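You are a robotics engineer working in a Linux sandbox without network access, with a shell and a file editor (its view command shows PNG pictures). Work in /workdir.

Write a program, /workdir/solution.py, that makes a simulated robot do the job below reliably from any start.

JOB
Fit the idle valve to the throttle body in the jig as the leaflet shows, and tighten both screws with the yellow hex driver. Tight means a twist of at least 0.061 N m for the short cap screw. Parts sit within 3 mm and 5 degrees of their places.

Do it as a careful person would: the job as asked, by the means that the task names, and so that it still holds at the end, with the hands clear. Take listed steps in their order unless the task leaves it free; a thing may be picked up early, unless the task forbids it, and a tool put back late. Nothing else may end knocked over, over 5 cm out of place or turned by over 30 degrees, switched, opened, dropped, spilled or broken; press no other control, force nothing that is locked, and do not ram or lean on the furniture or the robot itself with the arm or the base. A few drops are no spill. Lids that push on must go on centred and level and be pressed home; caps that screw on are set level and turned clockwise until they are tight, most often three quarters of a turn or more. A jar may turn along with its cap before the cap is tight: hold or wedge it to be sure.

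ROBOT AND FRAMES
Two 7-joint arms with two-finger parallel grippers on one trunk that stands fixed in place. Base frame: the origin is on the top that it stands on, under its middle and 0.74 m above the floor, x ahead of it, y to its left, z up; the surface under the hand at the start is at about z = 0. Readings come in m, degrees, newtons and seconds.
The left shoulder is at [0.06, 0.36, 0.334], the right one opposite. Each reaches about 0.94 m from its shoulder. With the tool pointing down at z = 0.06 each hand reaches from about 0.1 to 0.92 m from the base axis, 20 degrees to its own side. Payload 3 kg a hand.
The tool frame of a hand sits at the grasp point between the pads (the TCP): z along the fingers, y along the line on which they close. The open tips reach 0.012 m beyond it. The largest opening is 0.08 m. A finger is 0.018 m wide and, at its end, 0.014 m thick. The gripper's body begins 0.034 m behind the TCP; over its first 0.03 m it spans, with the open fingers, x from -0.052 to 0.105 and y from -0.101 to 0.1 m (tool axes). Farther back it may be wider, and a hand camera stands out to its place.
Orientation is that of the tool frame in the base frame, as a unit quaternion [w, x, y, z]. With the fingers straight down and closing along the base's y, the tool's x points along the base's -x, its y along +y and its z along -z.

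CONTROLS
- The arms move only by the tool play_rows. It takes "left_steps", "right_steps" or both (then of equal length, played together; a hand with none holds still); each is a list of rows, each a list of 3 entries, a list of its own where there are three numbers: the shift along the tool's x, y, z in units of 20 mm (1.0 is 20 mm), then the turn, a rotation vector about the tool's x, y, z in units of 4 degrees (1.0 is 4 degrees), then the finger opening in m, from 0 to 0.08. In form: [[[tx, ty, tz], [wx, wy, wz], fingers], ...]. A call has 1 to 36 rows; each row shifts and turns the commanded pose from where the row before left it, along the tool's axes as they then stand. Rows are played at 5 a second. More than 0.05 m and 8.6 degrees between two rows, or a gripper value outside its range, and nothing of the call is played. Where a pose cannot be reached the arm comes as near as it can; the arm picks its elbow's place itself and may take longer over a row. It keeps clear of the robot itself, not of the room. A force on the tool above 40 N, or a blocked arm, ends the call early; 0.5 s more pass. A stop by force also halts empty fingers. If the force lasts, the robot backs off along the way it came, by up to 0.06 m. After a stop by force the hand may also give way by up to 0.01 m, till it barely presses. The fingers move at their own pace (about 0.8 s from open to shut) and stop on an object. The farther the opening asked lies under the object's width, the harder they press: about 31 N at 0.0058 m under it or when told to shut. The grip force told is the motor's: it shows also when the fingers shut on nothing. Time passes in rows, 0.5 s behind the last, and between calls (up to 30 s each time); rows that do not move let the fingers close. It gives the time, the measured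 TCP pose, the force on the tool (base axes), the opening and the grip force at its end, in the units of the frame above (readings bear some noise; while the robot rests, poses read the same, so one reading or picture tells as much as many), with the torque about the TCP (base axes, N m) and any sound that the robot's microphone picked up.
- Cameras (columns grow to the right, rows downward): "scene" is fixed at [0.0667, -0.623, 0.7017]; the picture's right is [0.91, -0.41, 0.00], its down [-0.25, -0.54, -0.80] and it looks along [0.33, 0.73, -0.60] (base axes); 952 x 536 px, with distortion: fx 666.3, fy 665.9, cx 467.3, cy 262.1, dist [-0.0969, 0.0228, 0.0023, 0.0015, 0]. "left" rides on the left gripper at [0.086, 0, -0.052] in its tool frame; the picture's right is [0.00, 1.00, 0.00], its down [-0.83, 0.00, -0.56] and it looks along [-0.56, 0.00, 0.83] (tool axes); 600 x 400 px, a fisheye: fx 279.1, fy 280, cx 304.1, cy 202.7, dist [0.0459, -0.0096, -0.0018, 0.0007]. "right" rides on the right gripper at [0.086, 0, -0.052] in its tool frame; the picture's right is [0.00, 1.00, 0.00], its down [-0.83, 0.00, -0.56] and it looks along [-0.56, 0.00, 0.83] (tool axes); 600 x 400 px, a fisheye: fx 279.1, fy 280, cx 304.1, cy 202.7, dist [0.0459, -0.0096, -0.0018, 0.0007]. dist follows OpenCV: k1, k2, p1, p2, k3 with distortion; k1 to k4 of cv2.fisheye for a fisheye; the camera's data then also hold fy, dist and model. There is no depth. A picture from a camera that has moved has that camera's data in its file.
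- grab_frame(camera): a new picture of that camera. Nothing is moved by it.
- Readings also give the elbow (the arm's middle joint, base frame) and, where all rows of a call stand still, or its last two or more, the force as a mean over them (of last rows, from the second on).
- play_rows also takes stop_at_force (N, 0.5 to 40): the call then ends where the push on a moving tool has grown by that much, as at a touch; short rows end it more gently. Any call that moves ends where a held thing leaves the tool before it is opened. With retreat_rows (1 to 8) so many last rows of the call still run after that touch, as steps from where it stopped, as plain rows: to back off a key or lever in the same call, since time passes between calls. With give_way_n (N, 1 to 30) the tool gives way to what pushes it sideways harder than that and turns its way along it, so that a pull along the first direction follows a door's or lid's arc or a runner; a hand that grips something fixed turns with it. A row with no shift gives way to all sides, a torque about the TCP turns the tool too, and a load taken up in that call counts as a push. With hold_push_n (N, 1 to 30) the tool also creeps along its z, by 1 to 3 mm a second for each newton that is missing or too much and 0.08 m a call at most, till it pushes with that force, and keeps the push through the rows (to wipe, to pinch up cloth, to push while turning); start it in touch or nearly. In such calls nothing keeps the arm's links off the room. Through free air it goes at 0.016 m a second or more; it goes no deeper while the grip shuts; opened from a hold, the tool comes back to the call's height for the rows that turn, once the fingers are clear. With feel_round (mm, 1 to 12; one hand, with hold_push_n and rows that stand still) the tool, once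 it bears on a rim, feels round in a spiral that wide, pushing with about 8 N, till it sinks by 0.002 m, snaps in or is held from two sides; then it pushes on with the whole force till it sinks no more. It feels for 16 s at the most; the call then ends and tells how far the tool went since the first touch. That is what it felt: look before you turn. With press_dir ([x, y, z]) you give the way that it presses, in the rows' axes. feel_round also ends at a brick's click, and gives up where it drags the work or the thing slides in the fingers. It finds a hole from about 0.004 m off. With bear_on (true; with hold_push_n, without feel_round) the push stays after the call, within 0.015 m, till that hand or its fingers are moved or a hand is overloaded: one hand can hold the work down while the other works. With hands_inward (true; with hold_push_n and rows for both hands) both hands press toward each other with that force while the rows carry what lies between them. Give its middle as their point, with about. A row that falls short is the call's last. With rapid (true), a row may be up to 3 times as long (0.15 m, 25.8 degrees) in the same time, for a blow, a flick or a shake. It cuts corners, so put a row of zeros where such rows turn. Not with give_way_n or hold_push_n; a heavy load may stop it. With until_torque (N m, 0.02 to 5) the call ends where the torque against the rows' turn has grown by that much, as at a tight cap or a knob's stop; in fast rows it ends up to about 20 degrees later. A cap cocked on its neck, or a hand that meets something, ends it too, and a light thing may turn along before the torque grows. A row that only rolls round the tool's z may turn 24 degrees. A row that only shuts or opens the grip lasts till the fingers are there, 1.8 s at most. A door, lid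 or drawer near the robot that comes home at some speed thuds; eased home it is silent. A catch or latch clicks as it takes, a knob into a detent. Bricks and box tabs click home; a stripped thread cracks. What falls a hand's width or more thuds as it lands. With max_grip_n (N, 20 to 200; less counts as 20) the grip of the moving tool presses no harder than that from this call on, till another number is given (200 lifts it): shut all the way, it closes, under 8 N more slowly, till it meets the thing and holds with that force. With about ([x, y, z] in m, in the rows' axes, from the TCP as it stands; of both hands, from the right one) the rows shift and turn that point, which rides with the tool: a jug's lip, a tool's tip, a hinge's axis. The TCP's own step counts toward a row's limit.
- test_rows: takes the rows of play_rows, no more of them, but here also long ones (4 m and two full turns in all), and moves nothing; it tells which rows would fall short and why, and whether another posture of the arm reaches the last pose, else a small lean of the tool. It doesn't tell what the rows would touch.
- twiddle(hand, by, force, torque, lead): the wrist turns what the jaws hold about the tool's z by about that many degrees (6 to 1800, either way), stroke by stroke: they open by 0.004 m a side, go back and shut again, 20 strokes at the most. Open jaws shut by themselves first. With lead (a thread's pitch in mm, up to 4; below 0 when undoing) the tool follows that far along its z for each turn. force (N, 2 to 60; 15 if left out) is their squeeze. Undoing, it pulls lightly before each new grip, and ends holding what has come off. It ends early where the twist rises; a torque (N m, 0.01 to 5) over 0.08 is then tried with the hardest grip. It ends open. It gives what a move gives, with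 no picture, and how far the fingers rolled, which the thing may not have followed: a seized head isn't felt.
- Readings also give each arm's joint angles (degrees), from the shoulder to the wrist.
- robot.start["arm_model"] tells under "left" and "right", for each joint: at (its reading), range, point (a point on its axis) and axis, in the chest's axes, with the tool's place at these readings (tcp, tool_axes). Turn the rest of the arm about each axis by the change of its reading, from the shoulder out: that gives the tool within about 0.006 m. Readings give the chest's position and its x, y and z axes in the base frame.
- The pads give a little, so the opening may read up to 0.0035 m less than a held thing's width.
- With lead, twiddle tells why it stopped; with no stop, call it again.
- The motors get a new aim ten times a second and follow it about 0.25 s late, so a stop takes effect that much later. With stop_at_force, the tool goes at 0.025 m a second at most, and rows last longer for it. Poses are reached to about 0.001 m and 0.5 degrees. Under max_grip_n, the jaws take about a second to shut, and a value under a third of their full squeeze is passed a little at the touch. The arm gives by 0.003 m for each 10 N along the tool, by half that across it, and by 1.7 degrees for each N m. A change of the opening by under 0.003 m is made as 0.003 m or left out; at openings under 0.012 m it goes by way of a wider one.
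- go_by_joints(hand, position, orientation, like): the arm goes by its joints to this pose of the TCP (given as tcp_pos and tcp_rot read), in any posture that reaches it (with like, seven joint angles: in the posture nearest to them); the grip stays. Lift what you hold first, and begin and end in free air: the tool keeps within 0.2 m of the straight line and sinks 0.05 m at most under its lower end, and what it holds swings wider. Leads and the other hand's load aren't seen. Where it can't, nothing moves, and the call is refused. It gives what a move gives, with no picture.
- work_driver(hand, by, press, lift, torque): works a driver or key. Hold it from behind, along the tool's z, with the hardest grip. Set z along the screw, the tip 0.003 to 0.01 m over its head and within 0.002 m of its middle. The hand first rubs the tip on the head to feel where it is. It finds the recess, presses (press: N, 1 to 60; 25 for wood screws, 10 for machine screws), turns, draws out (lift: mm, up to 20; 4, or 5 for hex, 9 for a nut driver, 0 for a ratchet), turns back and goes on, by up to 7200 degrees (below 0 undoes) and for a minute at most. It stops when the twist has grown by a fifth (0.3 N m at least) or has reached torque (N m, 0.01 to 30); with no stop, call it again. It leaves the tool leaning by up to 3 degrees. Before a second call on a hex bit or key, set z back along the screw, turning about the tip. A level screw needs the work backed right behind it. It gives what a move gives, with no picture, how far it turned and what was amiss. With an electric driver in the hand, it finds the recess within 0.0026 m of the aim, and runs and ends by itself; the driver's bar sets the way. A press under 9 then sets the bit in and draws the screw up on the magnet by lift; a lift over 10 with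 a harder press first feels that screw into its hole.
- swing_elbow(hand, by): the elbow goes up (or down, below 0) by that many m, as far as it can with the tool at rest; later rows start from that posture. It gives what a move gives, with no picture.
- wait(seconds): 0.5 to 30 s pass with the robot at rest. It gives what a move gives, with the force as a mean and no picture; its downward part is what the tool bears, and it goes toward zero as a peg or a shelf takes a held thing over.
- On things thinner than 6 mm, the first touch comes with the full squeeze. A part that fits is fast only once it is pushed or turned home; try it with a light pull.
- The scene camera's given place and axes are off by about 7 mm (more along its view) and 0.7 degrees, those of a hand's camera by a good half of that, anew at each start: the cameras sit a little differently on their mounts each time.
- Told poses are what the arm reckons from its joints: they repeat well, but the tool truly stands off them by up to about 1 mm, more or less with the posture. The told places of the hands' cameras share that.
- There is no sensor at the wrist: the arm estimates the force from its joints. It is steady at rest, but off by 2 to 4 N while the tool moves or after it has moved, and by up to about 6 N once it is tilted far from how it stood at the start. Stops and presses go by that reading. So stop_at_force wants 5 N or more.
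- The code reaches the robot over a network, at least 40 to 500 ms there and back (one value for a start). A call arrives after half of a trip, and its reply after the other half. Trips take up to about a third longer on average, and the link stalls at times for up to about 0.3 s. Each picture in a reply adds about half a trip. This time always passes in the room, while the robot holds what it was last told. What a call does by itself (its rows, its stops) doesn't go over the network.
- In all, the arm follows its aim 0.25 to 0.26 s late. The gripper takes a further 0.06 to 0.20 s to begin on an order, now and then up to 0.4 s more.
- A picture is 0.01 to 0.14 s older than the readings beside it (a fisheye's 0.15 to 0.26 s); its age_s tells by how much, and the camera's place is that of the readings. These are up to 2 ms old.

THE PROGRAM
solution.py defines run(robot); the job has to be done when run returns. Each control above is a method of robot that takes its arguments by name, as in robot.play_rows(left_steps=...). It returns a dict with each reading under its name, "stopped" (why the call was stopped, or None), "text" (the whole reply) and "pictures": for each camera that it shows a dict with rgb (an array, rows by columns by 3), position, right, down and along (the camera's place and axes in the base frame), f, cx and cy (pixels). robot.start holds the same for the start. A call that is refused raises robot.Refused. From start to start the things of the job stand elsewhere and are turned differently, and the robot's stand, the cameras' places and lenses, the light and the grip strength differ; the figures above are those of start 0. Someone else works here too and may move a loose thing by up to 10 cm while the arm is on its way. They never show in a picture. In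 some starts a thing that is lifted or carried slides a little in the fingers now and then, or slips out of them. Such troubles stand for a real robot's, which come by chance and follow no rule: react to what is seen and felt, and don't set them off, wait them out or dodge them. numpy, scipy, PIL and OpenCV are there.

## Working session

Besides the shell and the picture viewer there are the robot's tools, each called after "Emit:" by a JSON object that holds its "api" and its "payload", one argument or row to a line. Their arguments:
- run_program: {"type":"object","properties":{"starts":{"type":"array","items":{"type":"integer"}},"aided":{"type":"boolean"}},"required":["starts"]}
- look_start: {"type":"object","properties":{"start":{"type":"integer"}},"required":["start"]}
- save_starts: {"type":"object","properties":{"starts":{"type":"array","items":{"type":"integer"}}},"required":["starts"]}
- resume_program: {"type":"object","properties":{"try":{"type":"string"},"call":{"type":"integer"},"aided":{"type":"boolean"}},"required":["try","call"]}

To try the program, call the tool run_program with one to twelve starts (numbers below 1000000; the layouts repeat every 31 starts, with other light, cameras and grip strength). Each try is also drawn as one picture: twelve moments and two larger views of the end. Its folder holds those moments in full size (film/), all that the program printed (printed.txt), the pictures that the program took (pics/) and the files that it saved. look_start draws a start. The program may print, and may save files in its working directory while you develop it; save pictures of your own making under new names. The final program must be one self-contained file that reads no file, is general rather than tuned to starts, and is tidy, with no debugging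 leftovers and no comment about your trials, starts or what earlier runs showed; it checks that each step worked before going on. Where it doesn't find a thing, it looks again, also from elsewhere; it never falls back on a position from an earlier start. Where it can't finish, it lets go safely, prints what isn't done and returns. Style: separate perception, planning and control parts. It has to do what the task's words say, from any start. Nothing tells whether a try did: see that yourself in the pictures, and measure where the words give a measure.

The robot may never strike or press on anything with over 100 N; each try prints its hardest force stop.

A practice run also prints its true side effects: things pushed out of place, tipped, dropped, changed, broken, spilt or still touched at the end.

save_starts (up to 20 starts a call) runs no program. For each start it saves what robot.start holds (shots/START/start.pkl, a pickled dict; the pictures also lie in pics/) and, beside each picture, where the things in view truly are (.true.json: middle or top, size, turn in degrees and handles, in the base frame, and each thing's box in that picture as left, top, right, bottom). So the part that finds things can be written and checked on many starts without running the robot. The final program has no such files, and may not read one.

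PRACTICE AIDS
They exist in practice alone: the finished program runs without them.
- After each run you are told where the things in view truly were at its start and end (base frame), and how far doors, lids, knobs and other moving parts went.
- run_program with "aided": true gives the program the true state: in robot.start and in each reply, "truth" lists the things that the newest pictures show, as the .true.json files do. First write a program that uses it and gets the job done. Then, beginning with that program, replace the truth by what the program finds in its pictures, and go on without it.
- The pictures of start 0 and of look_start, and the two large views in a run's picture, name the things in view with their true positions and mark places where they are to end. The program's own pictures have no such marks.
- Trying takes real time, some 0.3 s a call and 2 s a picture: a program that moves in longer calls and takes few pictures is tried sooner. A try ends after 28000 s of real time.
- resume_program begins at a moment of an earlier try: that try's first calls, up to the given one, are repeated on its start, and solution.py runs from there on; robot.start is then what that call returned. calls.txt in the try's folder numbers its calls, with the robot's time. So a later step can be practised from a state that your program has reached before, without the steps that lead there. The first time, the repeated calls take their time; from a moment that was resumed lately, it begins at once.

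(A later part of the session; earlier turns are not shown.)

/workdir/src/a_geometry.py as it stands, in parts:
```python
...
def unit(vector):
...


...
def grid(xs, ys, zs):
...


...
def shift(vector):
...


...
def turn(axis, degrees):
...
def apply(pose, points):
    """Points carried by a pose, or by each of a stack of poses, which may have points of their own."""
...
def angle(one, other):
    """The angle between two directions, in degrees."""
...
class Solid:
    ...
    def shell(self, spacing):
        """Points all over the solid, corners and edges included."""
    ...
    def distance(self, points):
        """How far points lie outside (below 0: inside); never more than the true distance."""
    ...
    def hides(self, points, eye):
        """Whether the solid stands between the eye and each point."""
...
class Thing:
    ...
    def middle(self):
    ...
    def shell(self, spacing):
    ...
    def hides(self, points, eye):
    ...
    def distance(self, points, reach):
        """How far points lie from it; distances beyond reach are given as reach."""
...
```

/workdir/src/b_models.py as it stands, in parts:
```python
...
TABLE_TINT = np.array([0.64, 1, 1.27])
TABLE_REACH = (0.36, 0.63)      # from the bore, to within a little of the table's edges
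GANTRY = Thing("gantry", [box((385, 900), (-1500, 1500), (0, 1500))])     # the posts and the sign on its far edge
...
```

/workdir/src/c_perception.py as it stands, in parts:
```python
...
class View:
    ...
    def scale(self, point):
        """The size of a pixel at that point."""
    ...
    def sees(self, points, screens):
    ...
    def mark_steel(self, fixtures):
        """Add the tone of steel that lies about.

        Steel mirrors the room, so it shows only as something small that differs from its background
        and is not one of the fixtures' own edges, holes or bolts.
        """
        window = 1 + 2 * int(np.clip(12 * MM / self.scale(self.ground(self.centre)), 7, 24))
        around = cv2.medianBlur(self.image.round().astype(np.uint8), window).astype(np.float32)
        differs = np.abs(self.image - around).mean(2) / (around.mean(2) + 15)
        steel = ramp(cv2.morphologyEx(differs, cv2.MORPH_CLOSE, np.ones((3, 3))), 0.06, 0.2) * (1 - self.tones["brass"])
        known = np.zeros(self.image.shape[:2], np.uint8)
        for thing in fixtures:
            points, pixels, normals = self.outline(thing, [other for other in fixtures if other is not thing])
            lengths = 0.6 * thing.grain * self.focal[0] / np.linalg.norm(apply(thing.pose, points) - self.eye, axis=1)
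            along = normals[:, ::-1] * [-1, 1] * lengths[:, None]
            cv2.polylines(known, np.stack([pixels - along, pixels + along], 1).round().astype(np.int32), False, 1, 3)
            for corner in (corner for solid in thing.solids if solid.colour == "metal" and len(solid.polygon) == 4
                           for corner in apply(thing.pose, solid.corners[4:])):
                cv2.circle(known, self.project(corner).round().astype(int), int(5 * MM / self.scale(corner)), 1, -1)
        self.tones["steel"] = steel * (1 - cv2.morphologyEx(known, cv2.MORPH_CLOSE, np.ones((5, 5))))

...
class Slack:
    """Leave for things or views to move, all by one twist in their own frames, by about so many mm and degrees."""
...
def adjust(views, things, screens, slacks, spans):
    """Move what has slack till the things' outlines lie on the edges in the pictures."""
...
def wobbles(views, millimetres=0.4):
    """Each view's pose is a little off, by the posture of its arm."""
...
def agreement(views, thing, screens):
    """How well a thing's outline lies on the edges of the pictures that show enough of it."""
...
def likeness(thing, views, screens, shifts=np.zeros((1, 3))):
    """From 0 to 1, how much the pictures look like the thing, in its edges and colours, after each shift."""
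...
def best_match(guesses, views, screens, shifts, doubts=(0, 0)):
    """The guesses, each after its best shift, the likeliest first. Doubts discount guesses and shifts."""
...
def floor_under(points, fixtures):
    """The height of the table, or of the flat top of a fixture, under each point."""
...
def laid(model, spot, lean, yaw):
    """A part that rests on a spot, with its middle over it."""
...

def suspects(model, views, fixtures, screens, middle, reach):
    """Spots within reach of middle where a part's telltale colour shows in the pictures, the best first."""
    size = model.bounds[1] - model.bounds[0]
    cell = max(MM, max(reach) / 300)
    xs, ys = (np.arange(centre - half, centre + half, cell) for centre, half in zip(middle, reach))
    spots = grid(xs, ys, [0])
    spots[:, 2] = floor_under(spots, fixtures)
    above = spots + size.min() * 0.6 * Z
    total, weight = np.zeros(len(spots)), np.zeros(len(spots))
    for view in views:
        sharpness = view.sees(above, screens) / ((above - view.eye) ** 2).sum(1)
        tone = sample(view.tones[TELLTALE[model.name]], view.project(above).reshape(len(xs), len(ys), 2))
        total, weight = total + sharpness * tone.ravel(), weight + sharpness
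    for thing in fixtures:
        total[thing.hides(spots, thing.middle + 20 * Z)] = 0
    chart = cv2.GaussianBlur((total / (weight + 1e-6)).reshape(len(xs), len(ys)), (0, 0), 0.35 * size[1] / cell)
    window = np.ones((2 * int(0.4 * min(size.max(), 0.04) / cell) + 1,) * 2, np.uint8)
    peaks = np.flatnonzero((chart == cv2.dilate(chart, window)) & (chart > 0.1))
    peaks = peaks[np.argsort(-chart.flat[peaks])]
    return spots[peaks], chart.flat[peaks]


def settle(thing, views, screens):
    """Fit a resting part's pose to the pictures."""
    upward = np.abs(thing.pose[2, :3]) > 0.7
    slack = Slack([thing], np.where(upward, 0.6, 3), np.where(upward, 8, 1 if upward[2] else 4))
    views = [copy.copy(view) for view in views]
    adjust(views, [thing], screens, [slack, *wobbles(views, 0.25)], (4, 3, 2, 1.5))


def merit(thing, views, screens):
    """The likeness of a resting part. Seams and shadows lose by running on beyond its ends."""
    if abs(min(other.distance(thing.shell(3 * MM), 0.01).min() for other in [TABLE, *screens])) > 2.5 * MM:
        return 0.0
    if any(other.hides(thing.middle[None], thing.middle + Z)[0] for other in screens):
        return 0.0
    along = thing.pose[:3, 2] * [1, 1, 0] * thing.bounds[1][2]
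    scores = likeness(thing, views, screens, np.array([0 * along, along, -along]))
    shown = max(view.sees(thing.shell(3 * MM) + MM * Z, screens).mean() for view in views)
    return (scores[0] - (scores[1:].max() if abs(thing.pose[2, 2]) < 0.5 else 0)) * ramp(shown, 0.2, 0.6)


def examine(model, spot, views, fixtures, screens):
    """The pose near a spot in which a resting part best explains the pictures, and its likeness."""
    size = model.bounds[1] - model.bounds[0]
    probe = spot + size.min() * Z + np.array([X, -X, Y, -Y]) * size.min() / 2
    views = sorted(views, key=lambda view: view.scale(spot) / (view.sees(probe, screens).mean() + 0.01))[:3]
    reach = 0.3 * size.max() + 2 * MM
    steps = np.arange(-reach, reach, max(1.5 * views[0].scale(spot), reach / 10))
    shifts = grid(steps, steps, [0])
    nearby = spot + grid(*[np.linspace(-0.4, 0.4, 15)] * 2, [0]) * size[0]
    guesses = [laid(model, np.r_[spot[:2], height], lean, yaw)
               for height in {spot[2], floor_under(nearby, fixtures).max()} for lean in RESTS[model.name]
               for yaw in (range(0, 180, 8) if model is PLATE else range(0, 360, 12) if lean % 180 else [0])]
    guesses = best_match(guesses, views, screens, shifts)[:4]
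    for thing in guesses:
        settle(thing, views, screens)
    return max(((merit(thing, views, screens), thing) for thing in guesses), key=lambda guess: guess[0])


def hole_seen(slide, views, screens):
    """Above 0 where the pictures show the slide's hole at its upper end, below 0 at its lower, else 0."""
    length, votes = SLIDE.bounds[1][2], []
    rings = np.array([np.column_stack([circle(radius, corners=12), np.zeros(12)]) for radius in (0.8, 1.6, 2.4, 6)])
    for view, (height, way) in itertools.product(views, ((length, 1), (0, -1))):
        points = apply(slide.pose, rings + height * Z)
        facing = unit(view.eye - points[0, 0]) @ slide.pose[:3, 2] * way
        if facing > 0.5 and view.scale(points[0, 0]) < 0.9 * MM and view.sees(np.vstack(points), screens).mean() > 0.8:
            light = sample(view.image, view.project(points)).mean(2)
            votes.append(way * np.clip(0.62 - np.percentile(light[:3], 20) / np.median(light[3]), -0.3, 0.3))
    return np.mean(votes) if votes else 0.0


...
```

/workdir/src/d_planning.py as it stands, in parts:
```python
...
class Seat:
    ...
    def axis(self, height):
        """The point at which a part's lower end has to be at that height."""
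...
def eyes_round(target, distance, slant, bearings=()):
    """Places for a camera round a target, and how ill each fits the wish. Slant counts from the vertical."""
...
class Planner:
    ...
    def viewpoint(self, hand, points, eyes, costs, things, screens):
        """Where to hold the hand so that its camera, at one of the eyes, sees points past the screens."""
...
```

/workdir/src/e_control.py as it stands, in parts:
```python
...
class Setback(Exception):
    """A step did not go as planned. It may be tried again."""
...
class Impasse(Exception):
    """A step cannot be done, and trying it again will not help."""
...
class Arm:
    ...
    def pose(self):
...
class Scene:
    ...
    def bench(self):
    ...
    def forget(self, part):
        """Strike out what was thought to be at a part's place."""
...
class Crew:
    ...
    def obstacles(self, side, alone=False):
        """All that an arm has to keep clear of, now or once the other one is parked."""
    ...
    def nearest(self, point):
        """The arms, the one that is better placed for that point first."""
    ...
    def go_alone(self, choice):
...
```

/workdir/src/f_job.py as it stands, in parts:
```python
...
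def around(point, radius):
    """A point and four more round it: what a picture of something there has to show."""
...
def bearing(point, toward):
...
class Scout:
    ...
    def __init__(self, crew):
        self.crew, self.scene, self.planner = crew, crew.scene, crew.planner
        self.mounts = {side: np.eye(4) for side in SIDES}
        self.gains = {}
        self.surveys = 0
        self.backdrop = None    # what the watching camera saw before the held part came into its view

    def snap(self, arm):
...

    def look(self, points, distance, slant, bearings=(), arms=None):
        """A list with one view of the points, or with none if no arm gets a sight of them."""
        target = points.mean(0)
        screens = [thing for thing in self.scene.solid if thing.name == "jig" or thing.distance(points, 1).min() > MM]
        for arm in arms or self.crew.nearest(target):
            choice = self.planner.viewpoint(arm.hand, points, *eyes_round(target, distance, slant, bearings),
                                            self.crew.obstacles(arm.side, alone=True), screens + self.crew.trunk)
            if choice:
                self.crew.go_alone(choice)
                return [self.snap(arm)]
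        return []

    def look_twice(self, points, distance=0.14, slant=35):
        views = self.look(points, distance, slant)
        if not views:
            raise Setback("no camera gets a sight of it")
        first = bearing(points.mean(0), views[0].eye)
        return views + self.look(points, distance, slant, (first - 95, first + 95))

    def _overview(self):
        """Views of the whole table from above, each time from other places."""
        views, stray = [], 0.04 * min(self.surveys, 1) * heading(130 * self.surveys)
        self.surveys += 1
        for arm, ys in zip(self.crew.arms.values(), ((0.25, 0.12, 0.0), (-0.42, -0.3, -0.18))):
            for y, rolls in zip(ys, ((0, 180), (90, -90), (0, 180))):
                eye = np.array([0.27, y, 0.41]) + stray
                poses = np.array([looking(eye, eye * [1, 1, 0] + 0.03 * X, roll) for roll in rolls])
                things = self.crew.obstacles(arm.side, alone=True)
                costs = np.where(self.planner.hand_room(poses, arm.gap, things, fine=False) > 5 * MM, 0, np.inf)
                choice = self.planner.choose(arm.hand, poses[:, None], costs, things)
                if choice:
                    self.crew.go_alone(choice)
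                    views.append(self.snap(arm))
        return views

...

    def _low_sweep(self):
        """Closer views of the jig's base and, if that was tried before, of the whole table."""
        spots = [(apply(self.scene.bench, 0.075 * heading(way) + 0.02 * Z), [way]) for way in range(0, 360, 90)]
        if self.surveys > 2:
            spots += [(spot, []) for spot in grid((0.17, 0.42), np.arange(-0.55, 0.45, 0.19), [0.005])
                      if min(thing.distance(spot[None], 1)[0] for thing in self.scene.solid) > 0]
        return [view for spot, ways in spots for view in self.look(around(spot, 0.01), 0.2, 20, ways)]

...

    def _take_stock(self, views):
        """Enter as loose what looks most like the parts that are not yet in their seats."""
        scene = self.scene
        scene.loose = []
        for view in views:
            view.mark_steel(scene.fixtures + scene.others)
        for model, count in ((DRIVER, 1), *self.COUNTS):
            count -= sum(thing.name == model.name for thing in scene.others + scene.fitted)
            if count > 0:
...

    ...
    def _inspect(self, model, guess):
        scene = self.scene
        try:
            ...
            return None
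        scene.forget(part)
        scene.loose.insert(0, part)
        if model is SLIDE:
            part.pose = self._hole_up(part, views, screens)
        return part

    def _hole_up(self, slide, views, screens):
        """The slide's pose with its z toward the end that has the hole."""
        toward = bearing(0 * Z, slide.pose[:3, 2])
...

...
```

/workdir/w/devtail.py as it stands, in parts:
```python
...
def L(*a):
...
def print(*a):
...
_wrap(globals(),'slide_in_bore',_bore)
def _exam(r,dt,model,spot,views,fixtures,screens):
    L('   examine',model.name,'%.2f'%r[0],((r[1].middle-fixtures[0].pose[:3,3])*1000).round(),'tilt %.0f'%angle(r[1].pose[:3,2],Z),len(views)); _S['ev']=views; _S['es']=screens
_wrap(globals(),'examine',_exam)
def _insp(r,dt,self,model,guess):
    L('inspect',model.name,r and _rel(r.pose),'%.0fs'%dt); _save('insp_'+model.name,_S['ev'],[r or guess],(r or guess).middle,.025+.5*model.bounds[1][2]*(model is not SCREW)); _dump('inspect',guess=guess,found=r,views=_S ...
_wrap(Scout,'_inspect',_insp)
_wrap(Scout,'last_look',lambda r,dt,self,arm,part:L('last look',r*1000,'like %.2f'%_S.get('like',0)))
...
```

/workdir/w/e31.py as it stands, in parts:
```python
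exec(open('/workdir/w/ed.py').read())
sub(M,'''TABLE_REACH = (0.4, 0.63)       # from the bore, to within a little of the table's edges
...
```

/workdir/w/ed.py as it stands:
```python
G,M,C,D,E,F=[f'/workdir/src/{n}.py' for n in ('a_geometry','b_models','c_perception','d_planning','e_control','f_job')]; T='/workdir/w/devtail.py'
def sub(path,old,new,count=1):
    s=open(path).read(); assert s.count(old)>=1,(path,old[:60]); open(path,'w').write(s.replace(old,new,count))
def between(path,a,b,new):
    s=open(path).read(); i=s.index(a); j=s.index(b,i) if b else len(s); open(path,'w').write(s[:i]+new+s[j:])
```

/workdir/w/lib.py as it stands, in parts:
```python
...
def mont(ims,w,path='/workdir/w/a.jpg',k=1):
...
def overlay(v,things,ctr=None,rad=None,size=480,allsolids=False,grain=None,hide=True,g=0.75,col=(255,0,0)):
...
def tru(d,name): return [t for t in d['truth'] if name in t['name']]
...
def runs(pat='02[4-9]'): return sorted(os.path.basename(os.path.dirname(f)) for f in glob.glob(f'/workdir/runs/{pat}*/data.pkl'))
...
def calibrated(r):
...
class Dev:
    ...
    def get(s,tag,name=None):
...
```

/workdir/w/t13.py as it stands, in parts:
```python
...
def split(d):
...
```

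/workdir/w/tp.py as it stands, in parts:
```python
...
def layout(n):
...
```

View /workdir/w/a.jpg

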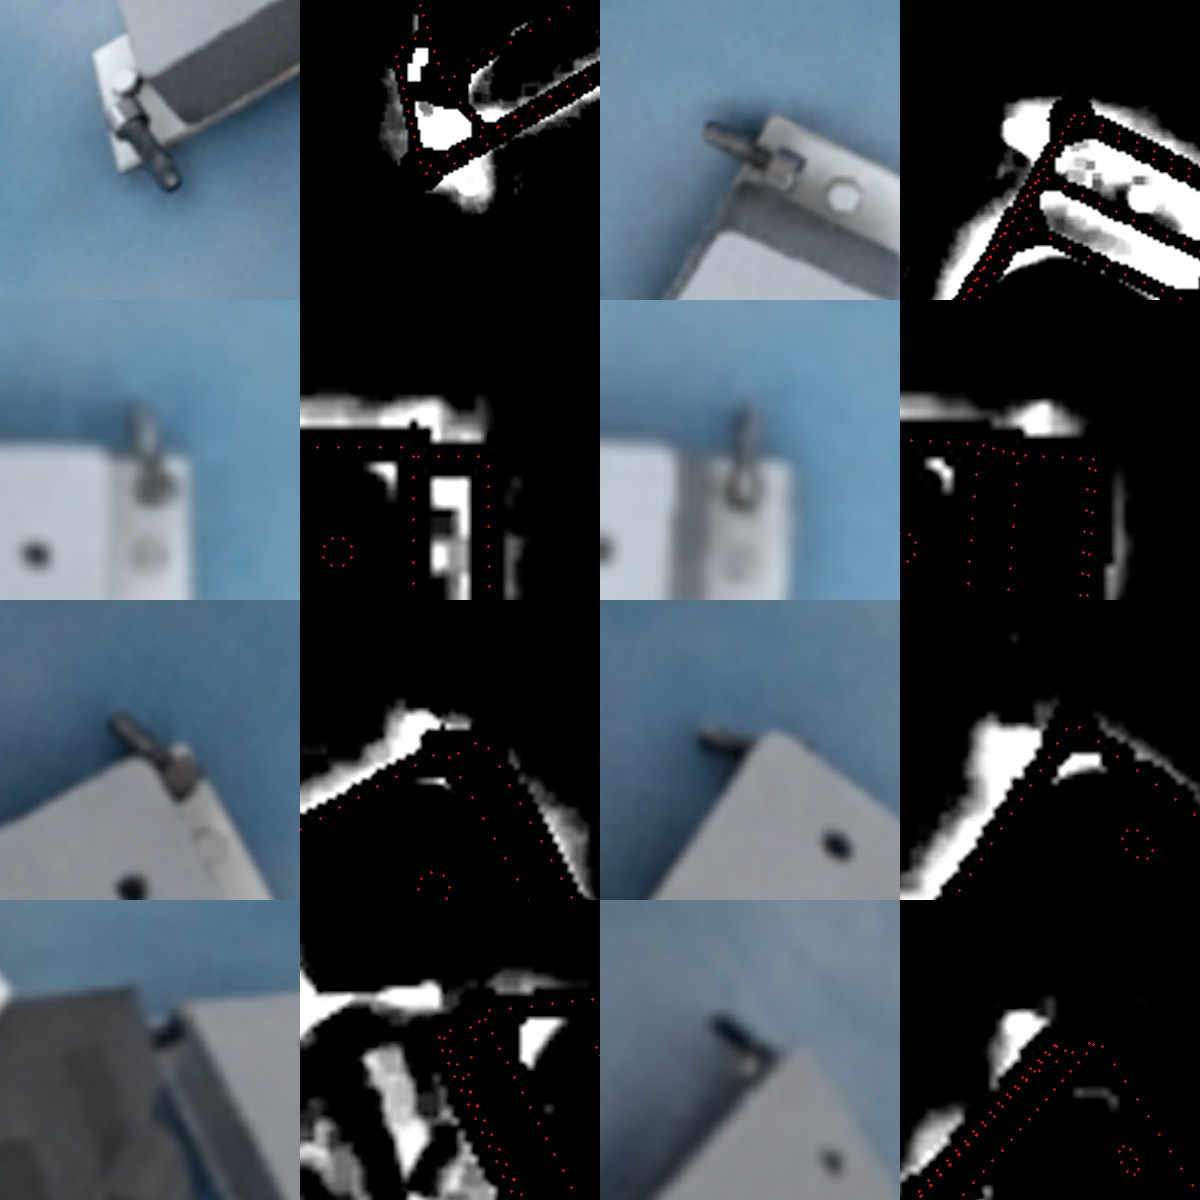

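```bash
cd /workdir/w; cat > sets.py <<'E'
from tp import *
def truth_of(n):
    st,T=layout(n%31); return T
def stock_sets():
    for r in runs():
        if not os.path.exists(f'/workdir/runs/{r}/cal.pkl'): continue
        d,views,F=calibrated(r); vs=[v for v in views if v.tag in('survey','jig')]
        yield r,vs,F[:2],[F[2],DRIVER.at(F[0].pose@STAND)],[np.array(t['centre']) for t in tru(d,'screw')]
    for f in sorted(glob.glob('/workdir/runs/0*/dev.pkl')):
        r=f.split('/')[-2]; D=Dev(r)
        if r[:3] in('028','029'): continue
        st=next(D.get('stock'),None)
        if st: yield r,st['views'],st['things'][:2],st['things'][2:4],[np.array(t['centre']) for t in truth_of(int(r.split('start')[1])) if 'screw' in t['name']]
E
cat > t25.py <<'E'
from sets import *
trunk=None
for r,vs,F,O,tr in stock_sets():
    t0=time.time()
    for v in vs: v.mark_steel(F+O)
    t1=time.time(); B=F[0].pose
    sp,sc=suspects(SCREW,vs,F,F+O,B[:2,3]+[0.04,0],(.32,.63)); keep=np.min([t.distance(sp+.005*Z,.02) for t in vs[0].screens[1:4]],0)>.008; sp,sc=sp[keep],sc[keep]
    rk=[(lambda m:(int(m[0]),round(float(sc[m[0]]),2)) if len(m) else None)(np.flatnonzero(np.linalg.norm((sp-c)[:,:2],axis=1)<.012)) for c in tr]
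    fl=[k for k in range(len(sp)) if all(np.linalg.norm((sp[k]-c)[:2])>.014 for c in tr)][:3]
    print(r,rk,[(((sp[k]-B[:3,3])*1e3).round()[:2].astype(int).tolist(),round(float(sc[k]),2)) for k in fl],'%.0f %.0f'%(t1-t0,time.time()-t1))
E
python3 t25.py
```

```text
024_start24 [(3, 0.7), (0, 0.87)] [([-139, 8], 0.76), ([247, -134], 0.71), ([-81, 199], 0.7)] 1 4
024_start5 [(1, 0.86), (2, 0.84)] [([-49, 126], 0.87), ([-7, 145], 0.83), ([-104, 183], 0.81)] 1 4
025_start1 [(1, 0.85), (0, 0.88)] [([333, 628], 0.72), ([-53, 157], 0.67), ([333, -218], 0.66)] 1 4
025_start11 [(2, 0.87), (1, 0.88), None] [([-43, -126], 0.9), ([-17, -164], 0.71), ([335, 628], 0.7)] 1 4
025_start19 [(0, 0.76), (5, 0.59)] [([-70, 292], 0.67), ([-59, 199], 0.65), ([-53, 157], 0.62)] 1 4
025_start2 [(1, 0.91), (2, 0.86)] [([337, 628], 0.91), ([-57, 199], 0.72), ([-83, 199], 0.69)] 1 4
025_start21 [(2, 0.72), (0, 0.87)] [([333, 626], 0.83), ([-114, 27], 0.71), ([-57, 199], 0.66)] 1 4
025_start25 [(0, 0.87), (4, 0.63)] [([-78, 168], 0.71), ([12, 342], 0.69), ([-62, 202], 0.67)] 1 4
025_start26 [(0, 0.8), (2, 0.76)] [([50, -284], 0.79), ([195, 113], 0.66), ([-57, 202], 0.65)] 1 4
025_start28 [(0, 0.76), (1, 0.75)] [([67, 372], 0.71), ([272, -134], 0.69), ([-57, 199], 0.64)] 1 4
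025_start3 [(1, 0.87), (0, 0.87)] [([333, 628], 0.82), ([358, -468], 0.78), ([-53, 157], 0.73)] 1 4
025_start8 [(5, 0.6), (0, 0.83)] [([-53, 157], 0.65), ([-83, 199], 0.64), ([-59, 199], 0.63)] 1 4
026_start47 [(1, 0.75), (0, 0.77)] [([331, 269], 0.71), ([-57, 202], 0.7), ([140, 195], 0.63)] 1 5
027_start1 [(0, 0.81)] [([-167, -78], 0.72), ([-60, 199], 0.71), ([-53, 157], 0.63)] 1 5
027_start47 [(1, 0.74), (0, 0.77)] [([331, 269], 0.73), ([-57, 202], 0.69), ([138, 233], 0.65)] 1 5
030_start36 [(5, 0.72), (6, 0.72)] [([-7, 147], 0.86), ([340, 628], 0.83), ([-49, 126], 0.83)] 1 5
030_start39 [(6, 0.58), (0, 0.83)] [([-57, 199], 0.69), ([-30, -23], 0.63), ([-74, 231], 0.62)] 1 5
030_start48 [(2, 0.79), (1, 0.83)] [([331, 615], 0.85), ([-190, -61], 0.69), ([-57, 197], 0.67)] 1 6
```

```bash
cd /workdir/w; cat > e32.py <<'E'
exec(open('/workdir/w/ed.py').read())
sub(M,'TABLE_REACH = (0.36, 0.63) ','TABLE_REACH = (0.36, 0.61) ')
sub(C,'''    for thing in fixtures:
        total[thing.hides(spots, thing.middle + 20 * Z)] = 0
''','''    for thing in fixtures:
        total[thing.hides(spots, thing.middle + 20 * Z)] = 0
    total[MAST.distance(spots, 0.02) < 0.01] = 0
''')
between(C,'def settle(','def merit(','''def settle(thing, views, screens, freedom):
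    """Fit a resting part's pose to the pictures. Freedom widens by how much it may rise and tip."""
    upward = np.abs(thing.pose[2, :3]) > 0.7
    slack = Slack([thing], np.where(upward, 0.6 * freedom, 3), np.where(upward, 8, freedom * (1 if upward[2] else 4)))
    views = [copy.copy(view) for view in views]
    adjust(views, [thing], screens, [slack, *wobbles(views, 0.25)], (4, 3, 2, 1.5))


''')
between(C,'def examine(','def hole_seen(','''def examine(model, spot, views, fixtures, screens, askew=False):
    """How well a part that rests near a spot explains the pictures at best, and that part.

    Askew, it does not rest flat but has one end up on something.
    """
    size = model.bounds[1] - model.bounds[0]
    probe = spot + size.min() * Z + np.array([X, -X, Y, -Y]) * size.min() / 2
    views = sorted(views, key=lambda view: view.scale(spot) / (view.sees(probe, screens).mean() + 0.01))[:3]
    reach = 0.3 * size.max() + 2 * MM
    steps = np.arange(-reach, reach, max(1.5 * views[0].scale(spot), reach / 10))
    floors = floor_under(spot + grid(*[np.linspace(-0.4, 0.4, 15)] * 2, [0]) * size[0], fixtures)
    if askew:
        leans = [rest + tip for rest in RESTS[model.name] for tip in (-36, -24, -12, 12, 24, 36) if rest % 180 or model is PLATE]
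        guesses = [laid(model, np.r_[spot[:2], floors.min()], lean, yaw) for lean in leans for yaw in range(0, 360, 12)]
    else:
        guesses = [laid(model, np.r_[spot[:2], height], lean, yaw)
                   for height in {spot[2], floors.max()} for lean in RESTS[model.name]
                   for yaw in (range(0, 180, 8) if model is PLATE else range(0, 360, 12) if lean % 180 else [0])]
    guesses = best_match(guesses, views, screens, grid(steps, steps, [0]))[:4]
    for thing in guesses:
        settle(thing, views, screens, 4 if askew else 1)
    return max(((merit(thing, views, screens), thing) for thing in guesses), key=lambda guess: guess[0])


def identify(model, middle, views, fixtures, screens):
    """How well a part near a place explains close views at best, and that part."""
    spots = suspects(model, views, fixtures, screens, middle[:2], (0.03, 0.03))[0][:3]
    spots = [*spots, np.r_[middle[:2], floor_under(middle[None], fixtures)]]
    found = [(*examine(model, spot, views, fixtures, screens), spot) for spot in spots]
    score, part, spot = max(found, key=lambda entry: entry[0])
    if min(thing.distance(spot[None], 1)[0] for thing in screens) < 0.6 * np.ptp(model.bounds, axis=0).max():
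        other_score, other = examine(model, spot, views, fixtures, screens, askew=True)
        if 0.85 * other_score > score:
            return 0.85 * other_score, other
    return score, part


''')
between(F,'    def look(self, points','    def _overview(self)','''    def look(self, points, distance, slant, bearings=(), arms=None):
        """A list with one view of the points, or with none if no arm gets a sight of them."""
        target, choices = points.mean(0), []
        screens = [thing for thing in self.scene.solid if thing.name == "jig" or thing.distance(points, 1).min() > MM]
        for arm in arms or self.crew.nearest(target):
            if all(choice.cost > 5 for choice in choices):
                choices += filter(None, [self.planner.viewpoint(
                    arm.hand, points, *eyes_round(target, distance, slant, bearings),
                    self.crew.obstacles(arm.side, alone=True), screens + self.crew.trunk)])
        for choice in sorted(choices, key=lambda choice: choice.cost):
            with contextlib.suppress(Setback):
                self.crew.go_alone(choice)
                return [self.snap(self.crew.arms[choice.side])]
        return []

    def look_twice(self, points, distance=0.14, slant=35):
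        views = self.look(points, distance, slant) or self.look(points, distance, slant)
        if not views:
            raise Setback("no camera gets a sight of it")
        first = bearing(points.mean(0), views[0].eye)
        return views + self.look(points, distance, slant, (first - 95, first + 95))

''')
between(F,'    def _take_stock(self','    def _hole_up(self','''    def _leads(self, model, count, views):
        """What looks most like a part of this kind, each with its merit, the likeliest first."""
        scene, leads = self.scene, []
        spots, strengths = suspects(model, views, scene.fixtures, scene.solid, scene.bench[:2, 3], TABLE_REACH)
        mirages = np.array([thing.middle for thing in self.mirages if thing.name == model.name]).reshape(-1, 3)
        trusts = 0.4 ** (np.linalg.norm((spots[:, None] - mirages)[..., :2], axis=2) < 0.014).sum(1)
        for k in np.argsort(-strengths * trusts)[:4 * count + 3]:
            score, part = examine(model, spots[k], views, scene.fixtures, scene.solid)
            leads.append(((score + 0.15 * strengths[k]) * trusts[k], score * trusts[k], part))
        kept = []
        for _, score, part in sorted(leads, key=lambda lead: -lead[0]):
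            if all(np.linalg.norm(part.middle - thing.middle) > 8 * MM for thing in scene.loose + [lead for _, lead in kept]):
                kept.append((score, part))
        return kept

    def _take_stock(self, views):
        """Enter as loose what looks most like the parts that are not yet in their seats. Gives all leads."""
        scene, leads = self.scene, []
        scene.loose = []
        for view in views:
            view.mark_steel(scene.fixtures + scene.others)
        for model, count in ((DRIVER, 1), *self.COUNTS):
            count -= sum(thing.name == model.name for thing in scene.others + scene.fitted)
            if count > 0:
                found = self._leads(model, count, views)
                scene.loose += [part for score, part in found[:count] if score > 0.4 * self.CONVINCING[model.name]]
                leads += [part for _, part in found]
        return leads

    def find(self, model):
        """A part of this kind that lies about, as seen from close by."""
        leads = list(self.scene.loose)
        for search in range(6):
            if search:
                print(f"Looking for the {model.name} again.")
                leads = self._take_stock(self._overview() + self._low_sweep(everywhere=search > 2))
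            for lead in [thing for thing in leads if thing.name == model.name][:3]:
                part = self._inspect(model, lead)
                if part:
                    return part
                self.mirages.append(lead)
        raise Impasse(f"the {model.name} was not found")

    def _look_closely(self, part, target, slant):
        """Two views of a place at which there may be a part, which the hands keep clear of meanwhile."""
        self.scene.forget(part)
        self.scene.loose.append(part)
        try:
            return self.look_twice(around(target, 3 * MM), 0.2 if part.name == "driver" else 0.14, slant)
        finally:
            self.scene.forget(part)

    def _inspect(self, model, lead):
        scene = self.scene
        try:
            views = self._look_closely(lead, lead.middle, 35)
        except Setback:
            return None
        screens = [thing for thing in scene.solid if thing.name != model.name or thing in scene.fitted]
        for view in views:
            view.mark_steel(scene.fixtures + scene.others)
        score, part = identify(model, lead.middle, views, scene.fixtures, screens)
        if score < self.CONVINCING[model.name]:
            return None
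        scene.forget(part)
        scene.loose.insert(0, part)
        if model is SLIDE:
            part.pose = self._hole_up(part, views, screens)
        return part

''')
sub(F,'''        scene.forget(part)
        target = seat.axis(seat.mouth + 8 * MM)
        scene.loose.append(part)
        try:
            views = self.look_twice(around(target, 2 * MM), 0.2 if model is DRIVER else 0.14, 45)
        finally:
            scene.loose.remove(part)
''','''        views = self._look_closely(part, seat.axis(seat.mouth + 8 * MM), 45)
''')
sub(F,'''    def _low_sweep(self):
        """Closer views of the jig's base and, if that was tried before, of the whole table."""''','''    def _low_sweep(self, everywhere):
        """Closer views of the jig's base, or of the whole table too."""''')
sub(F,'''        if self.surveys > 2:
            spots += [(spot, []) for spot in grid((0.17, 0.42), np.arange(-0.55, 0.45, 0.19), [0.005])''','''        if everywhere:
            spots += [(spot, []) for spot in grid((0.17, 0.42), self.scene.bench[1, 3] + np.arange(-0.5, 0.6, 0.2), [0.005])''')
sub(F,'''        self.surveys = 0
''','''        self.surveys = 0
        self.mirages = []       # leads that a close look did not bear out
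''')
sub(T,"def _exam(r,dt,model,spot,views,fixtures,screens):\n    L('   examine',model.name,","def _exam(r,dt,model,spot,views,fixtures,screens,askew=False):\n    L('   examine',model.name,'askew'*askew,")
sub(T,"def _insp(r,dt,self,model,guess):\n","def _insp(r,dt,self,model,guess):\n    if 'ev' not in _S: return\n")
E
python3 e32.py; cat > t26.py <<'E'
from lib import *
for r in runs():
    if not os.path.exists(f'/workdir/runs/{r}/cal.pkl'): continue
    d,views,F=calibrated(r); B=F[0].pose; S=F+[DRIVER.at(B@STAND)]; line=r
    for m in (SLIDE,MOTOR,PLATE,SCREW):
        vs=[v for v in views if m.name in v.tag]
        for k,t in enumerate(tru(d,m.name)[:2]):
            c=np.array(t['centre']); w=sorted(vs,key=lambda v:np.linalg.norm(v.eye-c))[:2]
            if not w or np.linalg.norm(w[0].eye-c)>.25: continue
            for v in w: v.mark_steel(S)
            t0=time.time(); s,p=identify(m,c,w,F[:2],S); t1=time.time()
            a=examine(m,c*[1,1,0]+floor_under(c[None],F[:2])[0]*Z,w,F[:2],S,True)
            line+='\n  %s %.2f err%s tilt %.0f/%s %.0fs askew %.2f tilt %.0f'%(m.name,s,((p.middle-c)*1e3).round(1),angle(p.pose[:3,2],Z),t['tilt'],t1-t0,a[0],angle(a[1].pose[:3,2],Z))
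    print(line,flush=True)
E
python3 t26.py 2>&1 | tail -80
```

```text
024_start24
  slide 0.82 err[-0.9  0.5  0.6] tilt 180/0 1s askew 0.21 tilt 107
  motor 0.71 err[-0.4  0.1  0.9] tilt 0/0 2s askew 0.13 tilt 134
  plate 0.86 err[-0.8  0.2 -0.2] tilt 0/0 10s askew 0.60 tilt 20
  screw 0.29 err[0.8 0.7 1.1] tilt 80/84 8s askew 0.31 tilt 76
  screw 0.49 err[-0.7 -0.1  0. ] tilt 85/84 1s askew 0.49 tilt 89
024_start5
  slide 0.69 err[-0.1 -0.2  0.5] tilt 1/0 9s askew 0.34 tilt 48
  motor 0.67 err[-0.6  0.3  1.6] tilt 98/99 7s askew 0.64 tilt 97
  plate 0.88 err[ 0.1  1.1 -0.2] tilt 1/0 10s askew 0.86 tilt 3
  screw 0.54 err[0.2 0.1 0.1] tilt 86/84 1s askew 0.47 tilt 98
  screw 0.47 err[0.5 0.6 0.6] tilt 83/84 3s askew 0.48 tilt 83
025_start1
  slide 0.80 err[-0.2  0.6  0.8] tilt 180/0 1s askew 0.20 tilt 109
  motor 0.58 err[0.8 0.9 1.4] tilt 98/99 1s askew 0.57 tilt 98
  plate 0.89 err[-0.1  0.9  0. ] tilt 0/0 10s askew 0.48 tilt 36
  screw 0.49 err[0.8 0.3 0.7] tilt 83/84 2s askew 0.49 tilt 81
  screw 0.55 err[0.  0.3 0.3] tilt 84/84 1s askew 0.48 tilt 89
025_start11
  slide 0.83 err[-0.  -0.9  0.3] tilt 179/0 5s askew 0.35 tilt 44
  motor 0.63 err[-1.   0.3  1.1] tilt 98/99 7s askew 0.64 tilt 98
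  plate 0.84 err[-0.3 -0.7 -0.5] tilt 0/0 9s askew 0.61 tilt 21
  screw 0.51 err[-0.5 -0.9  0.4] tilt 83/84 1s askew 0.44 tilt 80
  screw 0.11 err[-0.9  0.2  0.3] tilt 85/84 1s askew 0.12 tilt 46
025_start19
  slide 0.87 err[-0.2 -1.   0.3] tilt 179/0 1s askew 0.25 tilt 107
  motor 0.80 err[-0.3 -1.3  0.8] tilt 0/0 2s askew 0.07 tilt 134
  plate 0.85 err[-0.3 -0.8 -0.7] tilt 0/0 8s askew 0.54 tilt 20
  screw 0.48 err[-0.6  0.4  0.2] tilt 85/84 1s askew 0.46 tilt 88
  screw 0.31 err[ 0.5 -0.   0.1] tilt 88/90 7s askew 0.10 tilt 65
025_start2
  slide 0.71 err[-0.4  0.4 -0.3] tilt 180/0 1s askew 0.30 tilt 134
  motor 0.71 err[-0.7 -0.3 -0.1] tilt 0/0 2s askew 0.12 tilt 136
  plate 0.82 err[-0.2 -0.9 -0.5] tilt 0/0 9s askew 0.51 tilt 19
  screw 0.41 err[-0.  -0.4  0.5] tilt 83/84 1s askew 0.41 tilt 92
  screw 0.37 err[ 0.2 -0.4 -0.2] tilt 88/84 2s askew 0.33 tilt 93
025_start21
  slide 0.69 err[0.4 0.2 1. ] tilt 1/0 6s askew 0.22 tilt 106
  motor 0.79 err[-0.5 -0.5  0.4] tilt 0/0 2s askew 0.12 tilt 132
  plate 0.88 err[-0.4  0.3 -0.6] tilt 0/0 8s askew 0.60 tilt 22
  screw 0.49 err[0.3 0.4 0. ] tilt 86/84 1s askew 0.37 tilt 63
  screw 0.50 err[0.2 1.4 0.2] tilt 85/84 1s askew 0.47 tilt 84
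025_start25
  slide 0.67 err[ 0.9 -1.3  0.6] tilt 0/0 6s askew 0.18 tilt 109
  motor 0.82 err[ 0.2 -0.3  0.2] tilt 0/0 1s askew 0.15 tilt 133
  plate 0.89 err[ 0.2 -0.1 -0.7] tilt 1/0 8s askew 0.63 tilt 27
  screw 0.45 err[ 1.3 -1.1  0.2] tilt 87/84 2s askew 0.47 tilt 78
  screw 0.25 err[ 0.  -0.2 -0.2] tilt 86/84 6s askew 0.23 tilt 80
025_start26
  slide 0.63 err[-1.  -0.5 -0.6] tilt 92/90 1s askew 0.60 tilt 91
  motor 0.69 err[-0.7 -0.6  0.8] tilt 0/0 1s askew 0.17 tilt 135
  plate 0.85 err[-0.5 -0.6 -0.2] tilt 1/0 7s askew 0.52 tilt 15
  screw 0.44 err[-0.1 -0.8  0.8] tilt 83/84 2s askew 0.44 tilt 86
  screw 0.27 err[-0.5 -0.6  1.6] tilt 72/84 6s askew 0.30 tilt 71
025_start28
  slide 0.67 err[-0.3  0.9 -0. ] tilt 0/0 6s askew 0.22 tilt 126
  motor 0.76 err[-1.1  1.4  0.4] tilt 0/0 1s askew 0.10 tilt 134
  plate 0.85 err[-0.   1.4 -0.9] tilt 1/0 7s askew 0.53 tilt 23
  screw 0.47 err[-0.1  0.7  0.4] tilt 84/84 1s askew 0.40 tilt 91
  screw 0.43 err[-0.2 -0.5 -0.6] tilt 88/84 3s askew 0.35 tilt 95
025_start3
  slide 0.87 err[0.6 0.7 0.4] tilt 1/0 2s askew 0.23 tilt 108
  motor 0.81 err[0.2 1.9 0.6] tilt 0/0 1s askew 0.10 tilt 61
  plate 0.90 err[ 0.2  1.4 -0.3] tilt 0/0 8s askew 0.59 tilt 20
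  screw 0.47 err[1.3 1.  0.4] tilt 84/84 2s askew 0.47 tilt 82
  screw 0.38 err[0.9 1.5 0.1] tilt 82/84 1s askew 0.30 tilt 93
025_start8
  slide 0.85 err[-0.6 -0.9  0.6] tilt 180/0 1s askew 0.28 tilt 109
  motor 0.80 err[-1.4 -0.2  1. ] tilt 0/0 1s askew 0.10 tilt 133
  plate 0.86 err[-0.5 -0.2 -0.1] tilt 2/0 7s askew 0.62 tilt 22
  screw 0.36 err[-0.2 -0.6  5.6] tilt 59/73 4s askew 0.35 tilt 49
  screw 0.57 err[-0.4  1.1  0.4] tilt 83/84 4s askew 0.59 tilt 82
```

```bash
cd /workdir/w; cat > e33.py <<'E'
exec(open('/workdir/w/ed.py').read())
between(C,'def settle(','def merit(','''def settle(thing, views, screens):
    """Fit a resting part's pose to the pictures."""
    upward = np.abs(thing.pose[2, :3]) > 0.6
    slack = Slack([thing], np.where(upward, 0.6, 3), np.where(upward, 8, 1 if abs(thing.pose[2, 2]) > 0.999 else 4))
    views = [copy.copy(view) for view in views]
    adjust(views, [thing], screens, [slack, *wobbles(views, 0.25)], (4, 3, 2, 1.5))


''')
sub(C,'def suspects(','''def dropped(part, fixtures):
    """A lying part, with its middle over the same spot, tipped so that it sinks lowest onto table and fixtures."""
    axes = (X, Y) if part.name == "plate" else [unit(np.cross(Z, part.pose[:3, 2]))]
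    tips = np.array([turn(axis, tip) for axis in axes for tip in range(-48, 49, 3)])
    points = apply(tips, part.shell(np.ptp(part.bounds, axis=0).max() / 12) - part.middle)
    floors = floor_under((points + part.middle).reshape(-1, 3), fixtures).reshape(points.shape[:2])
    heights = (floors - points[..., 2]).max(1)
    return part.at(shift(np.r_[part.middle[:2], heights.min()]) @ tips[heights.argmin()] @ shift(-part.middle) @ part.pose)


def suspects(''')
between(C,'def examine(','def hole_seen(','''def examine(model, spot, views, fixtures, screens, askew=False):
    """How well a part that rests near a spot explains the pictures at best, and that part.

    Askew, it does not rest flat but has one end up on a fixture.
    """
    size = model.bounds[1] - model.bounds[0]
    probe = spot + size.min() * Z + np.array([X, -X, Y, -Y]) * size.min() / 2
    views = sorted(views, key=lambda view: view.scale(spot) / (view.sees(probe, screens).mean() + 0.01))[:3]
    reach = 0.3 * size.max() + 2 * MM
    steps = np.arange(-reach, reach, max(1.5 * views[0].scale(spot), reach / 10))
    turns = [(lean, yaw) for lean in RESTS[model.name]
             for yaw in (range(0, 180, 8) if model is PLATE else range(0, 360, 12) if lean % 180 else [0])]
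    if askew:
        flats = [laid(model, spot + step, lean, yaw) for step in grid(*[np.linspace(-reach, reach, 5)] * 2, [0])
                 for lean, yaw in turns if lean % 180 or model is PLATE]
        guesses = [guess for guess, flat in zip([dropped(flat, fixtures) for flat in flats], flats)
                   if angle(guess.pose[:3, 2], flat.pose[:3, 2]) > 5]
        guesses = best_match(guesses, views, screens, grid(*[steps[np.abs(steps) < 0.35 * reach]] * 2, [0]))[:4] if guesses else []
        guesses = [dropped(guess, fixtures) for guess in guesses]
    else:
        floors = floor_under(spot + grid(*[np.linspace(-0.4, 0.4, 15)] * 2, [0]) * size[0], fixtures)
        guesses = [laid(model, np.r_[spot[:2], height], *way) for height in {spot[2], floors.max()} for way in turns]
        guesses = best_match(guesses, views, screens, grid(steps, steps, [0]))[:4]
    for thing in guesses:
        settle(thing, views, screens)
    return max(((merit(thing, views, screens), thing) for thing in guesses), key=lambda guess: guess[0], default=(0, None))


def identify(model, middle, views, fixtures, screens):
    """How well a part near a place explains close views at best, and that part."""
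    spots = suspects(model, views, fixtures, screens, middle[:2], (0.03, 0.03))[0][:3]
    spots = [*spots, np.r_[middle[:2], floor_under(middle[None], fixtures)]]
    found = [(*examine(model, spot, views, fixtures, screens), spot) for spot in spots]
    score, part, spot = max(found, key=lambda entry: entry[0])
    if score < 0.75 and min(thing.distance(spot[None], 1)[0] for thing in fixtures) < 0.7 * np.ptp(model.bounds, axis=0).max():
        other_score, other = examine(model, spot, views, fixtures, screens, askew=True)
        if 0.95 * other_score > score:
            return other_score, other
    return score, part


''')
E
python3 e33.py; cat > t26.py <<'E'
from lib import *
for r in runs():
    if not os.path.exists(f'/workdir/runs/{r}/cal.pkl'): continue
    d,views,F=calibrated(r); B=F[0].pose; S=F+[DRIVER.at(B@STAND)]; line=r
    for m in (SLIDE,MOTOR,PLATE,SCREW):
        vs=[v for v in views if m.name in v.tag]
        for k,t in enumerate(tru(d,m.name)[:2]):
            c=np.array(t['centre']); w=sorted(vs,key=lambda v:np.linalg.norm(v.eye-c))[:2]
            if not w or np.linalg.norm(w[0].eye-c)>.25: continue
            for v in w: v.mark_steel(S)
            t0=time.time(); s,p=identify(m,c,w,F[:2],S); t1=time.time()
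            a=examine(m,c*[1,1,0]+floor_under(c[None],F[:2])[0]*Z,w,F[:2],S,True)
            if a[1] and (m is not PLATE or a[0]>.5): line+='\n  %s %.2f err%s tilt %.0f/%s %.0fs askew %.2f tilt %.0f'%(m.name,s,((p.middle-c)*1e3).round(1),angle(p.pose[:3,2],Z),t['tilt'],t1-t0,a[0],angle(a[1].pose[:3,2],Z))
    print(line,flush=True)
E
python3 t26.py 2>&1 | tail -80
```

```text
024_start24
024_start5
  motor 0.67 err[-0.6  0.3  1.6] tilt 98/99 7s askew 0.03 tilt 99
  plate 0.88 err[ 0.1  1.1 -0.2] tilt 1/0 3s askew 0.82 tilt 0
025_start1
025_start11
  slide 0.83 err[-0.  -0.9  0.3] tilt 179/0 1s askew 0.13 tilt 86
  motor 0.63 err[-1.   0.3  1.1] tilt 98/99 8s askew 0.05 tilt 79
025_start19
  motor 0.80 err[-0.3 -1.3  0.8] tilt 0/0 2s askew 0.02 tilt 91
  screw 0.31 err[ 0.5 -0.   0.1] tilt 88/90 8s askew 0.30 tilt 90
025_start2
  slide 0.71 err[-0.4  0.4 -0.3] tilt 180/0 1s askew 0.08 tilt 92
  screw 0.37 err[ 0.2 -0.4 -0.2] tilt 88/84 4s askew 0.02 tilt 89
025_start21
025_start25
  screw 0.25 err[ 0.  -0.2 -0.2] tilt 86/84 10s askew 0.14 tilt 43
025_start26
025_start28
025_start3
  motor 0.81 err[0.2 1.9 0.6] tilt 0/0 2s askew 0.02 tilt 100
025_start8
  screw 0.39 err[-14.   -0.6   7.9] tilt 38/73 9s askew 0.30 tilt 45
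  screw 0.57 err[-0.4  1.1  0.4] tilt 83/84 7s askew 0.16 tilt 85
```

```bash
cd /workdir/w; cat > t27.py <<'E'
from lib import *
d,views,F=calibrated('025_start8'); B=F[0].pose; S=F+[DRIVER.at(B@STAND)]; m=SCREW
c=np.array(tru(d,'screw')[0]['centre']); w=sorted([v for v in views if m.name in v.tag],key=lambda v:np.linalg.norm(v.eye-c))[:2]
for v in w: v.mark_steel(S)
s,p=identify(m,c,w,F[:2],S); s2,p2=examine(m,c*[1,1,0],w,F[:2],S); p3=dropped(p2,F[:2]); 
print(angle(p3.pose[:3,2],Z),(p3.middle-c)*1e3); p4=p3.at(p3.pose); settle(p4,w,S)
for q in (p,p2,p3,p4):
    al=q.pose[:3,2]*.0208; print(merit(q,w,S),likeness(q,w,S,np.array([0*al,al,-al])),agreement(w,q,S),angle(q.pose[:3,2],Z),(q.middle-c)*1e3)
mont([overlay(v,[q,F[1]],c,.022,300) for v in w for q in (p,p2,p3,p4)],4)
E
python3 t27.py
```

```text
71.08811565322118 [-0.222  0.035  0.528]
0.3870895511036799 [0.387 0.    0.   ] 0.3870895511036799 38.03286152019424 [-13.99   -0.569   7.885]
0.2920893531658232 [0.301 0.    0.   ] 0.4211840014930649 83.08811565322118 [-0.222  0.035  1.558]
0.2354945385237075 [0.235 0.004 0.   ] 0.34243628946855037 71.08811565322118 [-0.222  0.035  0.528]
0.2597480607482244 [0.26  0.003 0.   ] 0.37994389478055596 71.888029201547 [-0.802 -0.213  0.475]
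```

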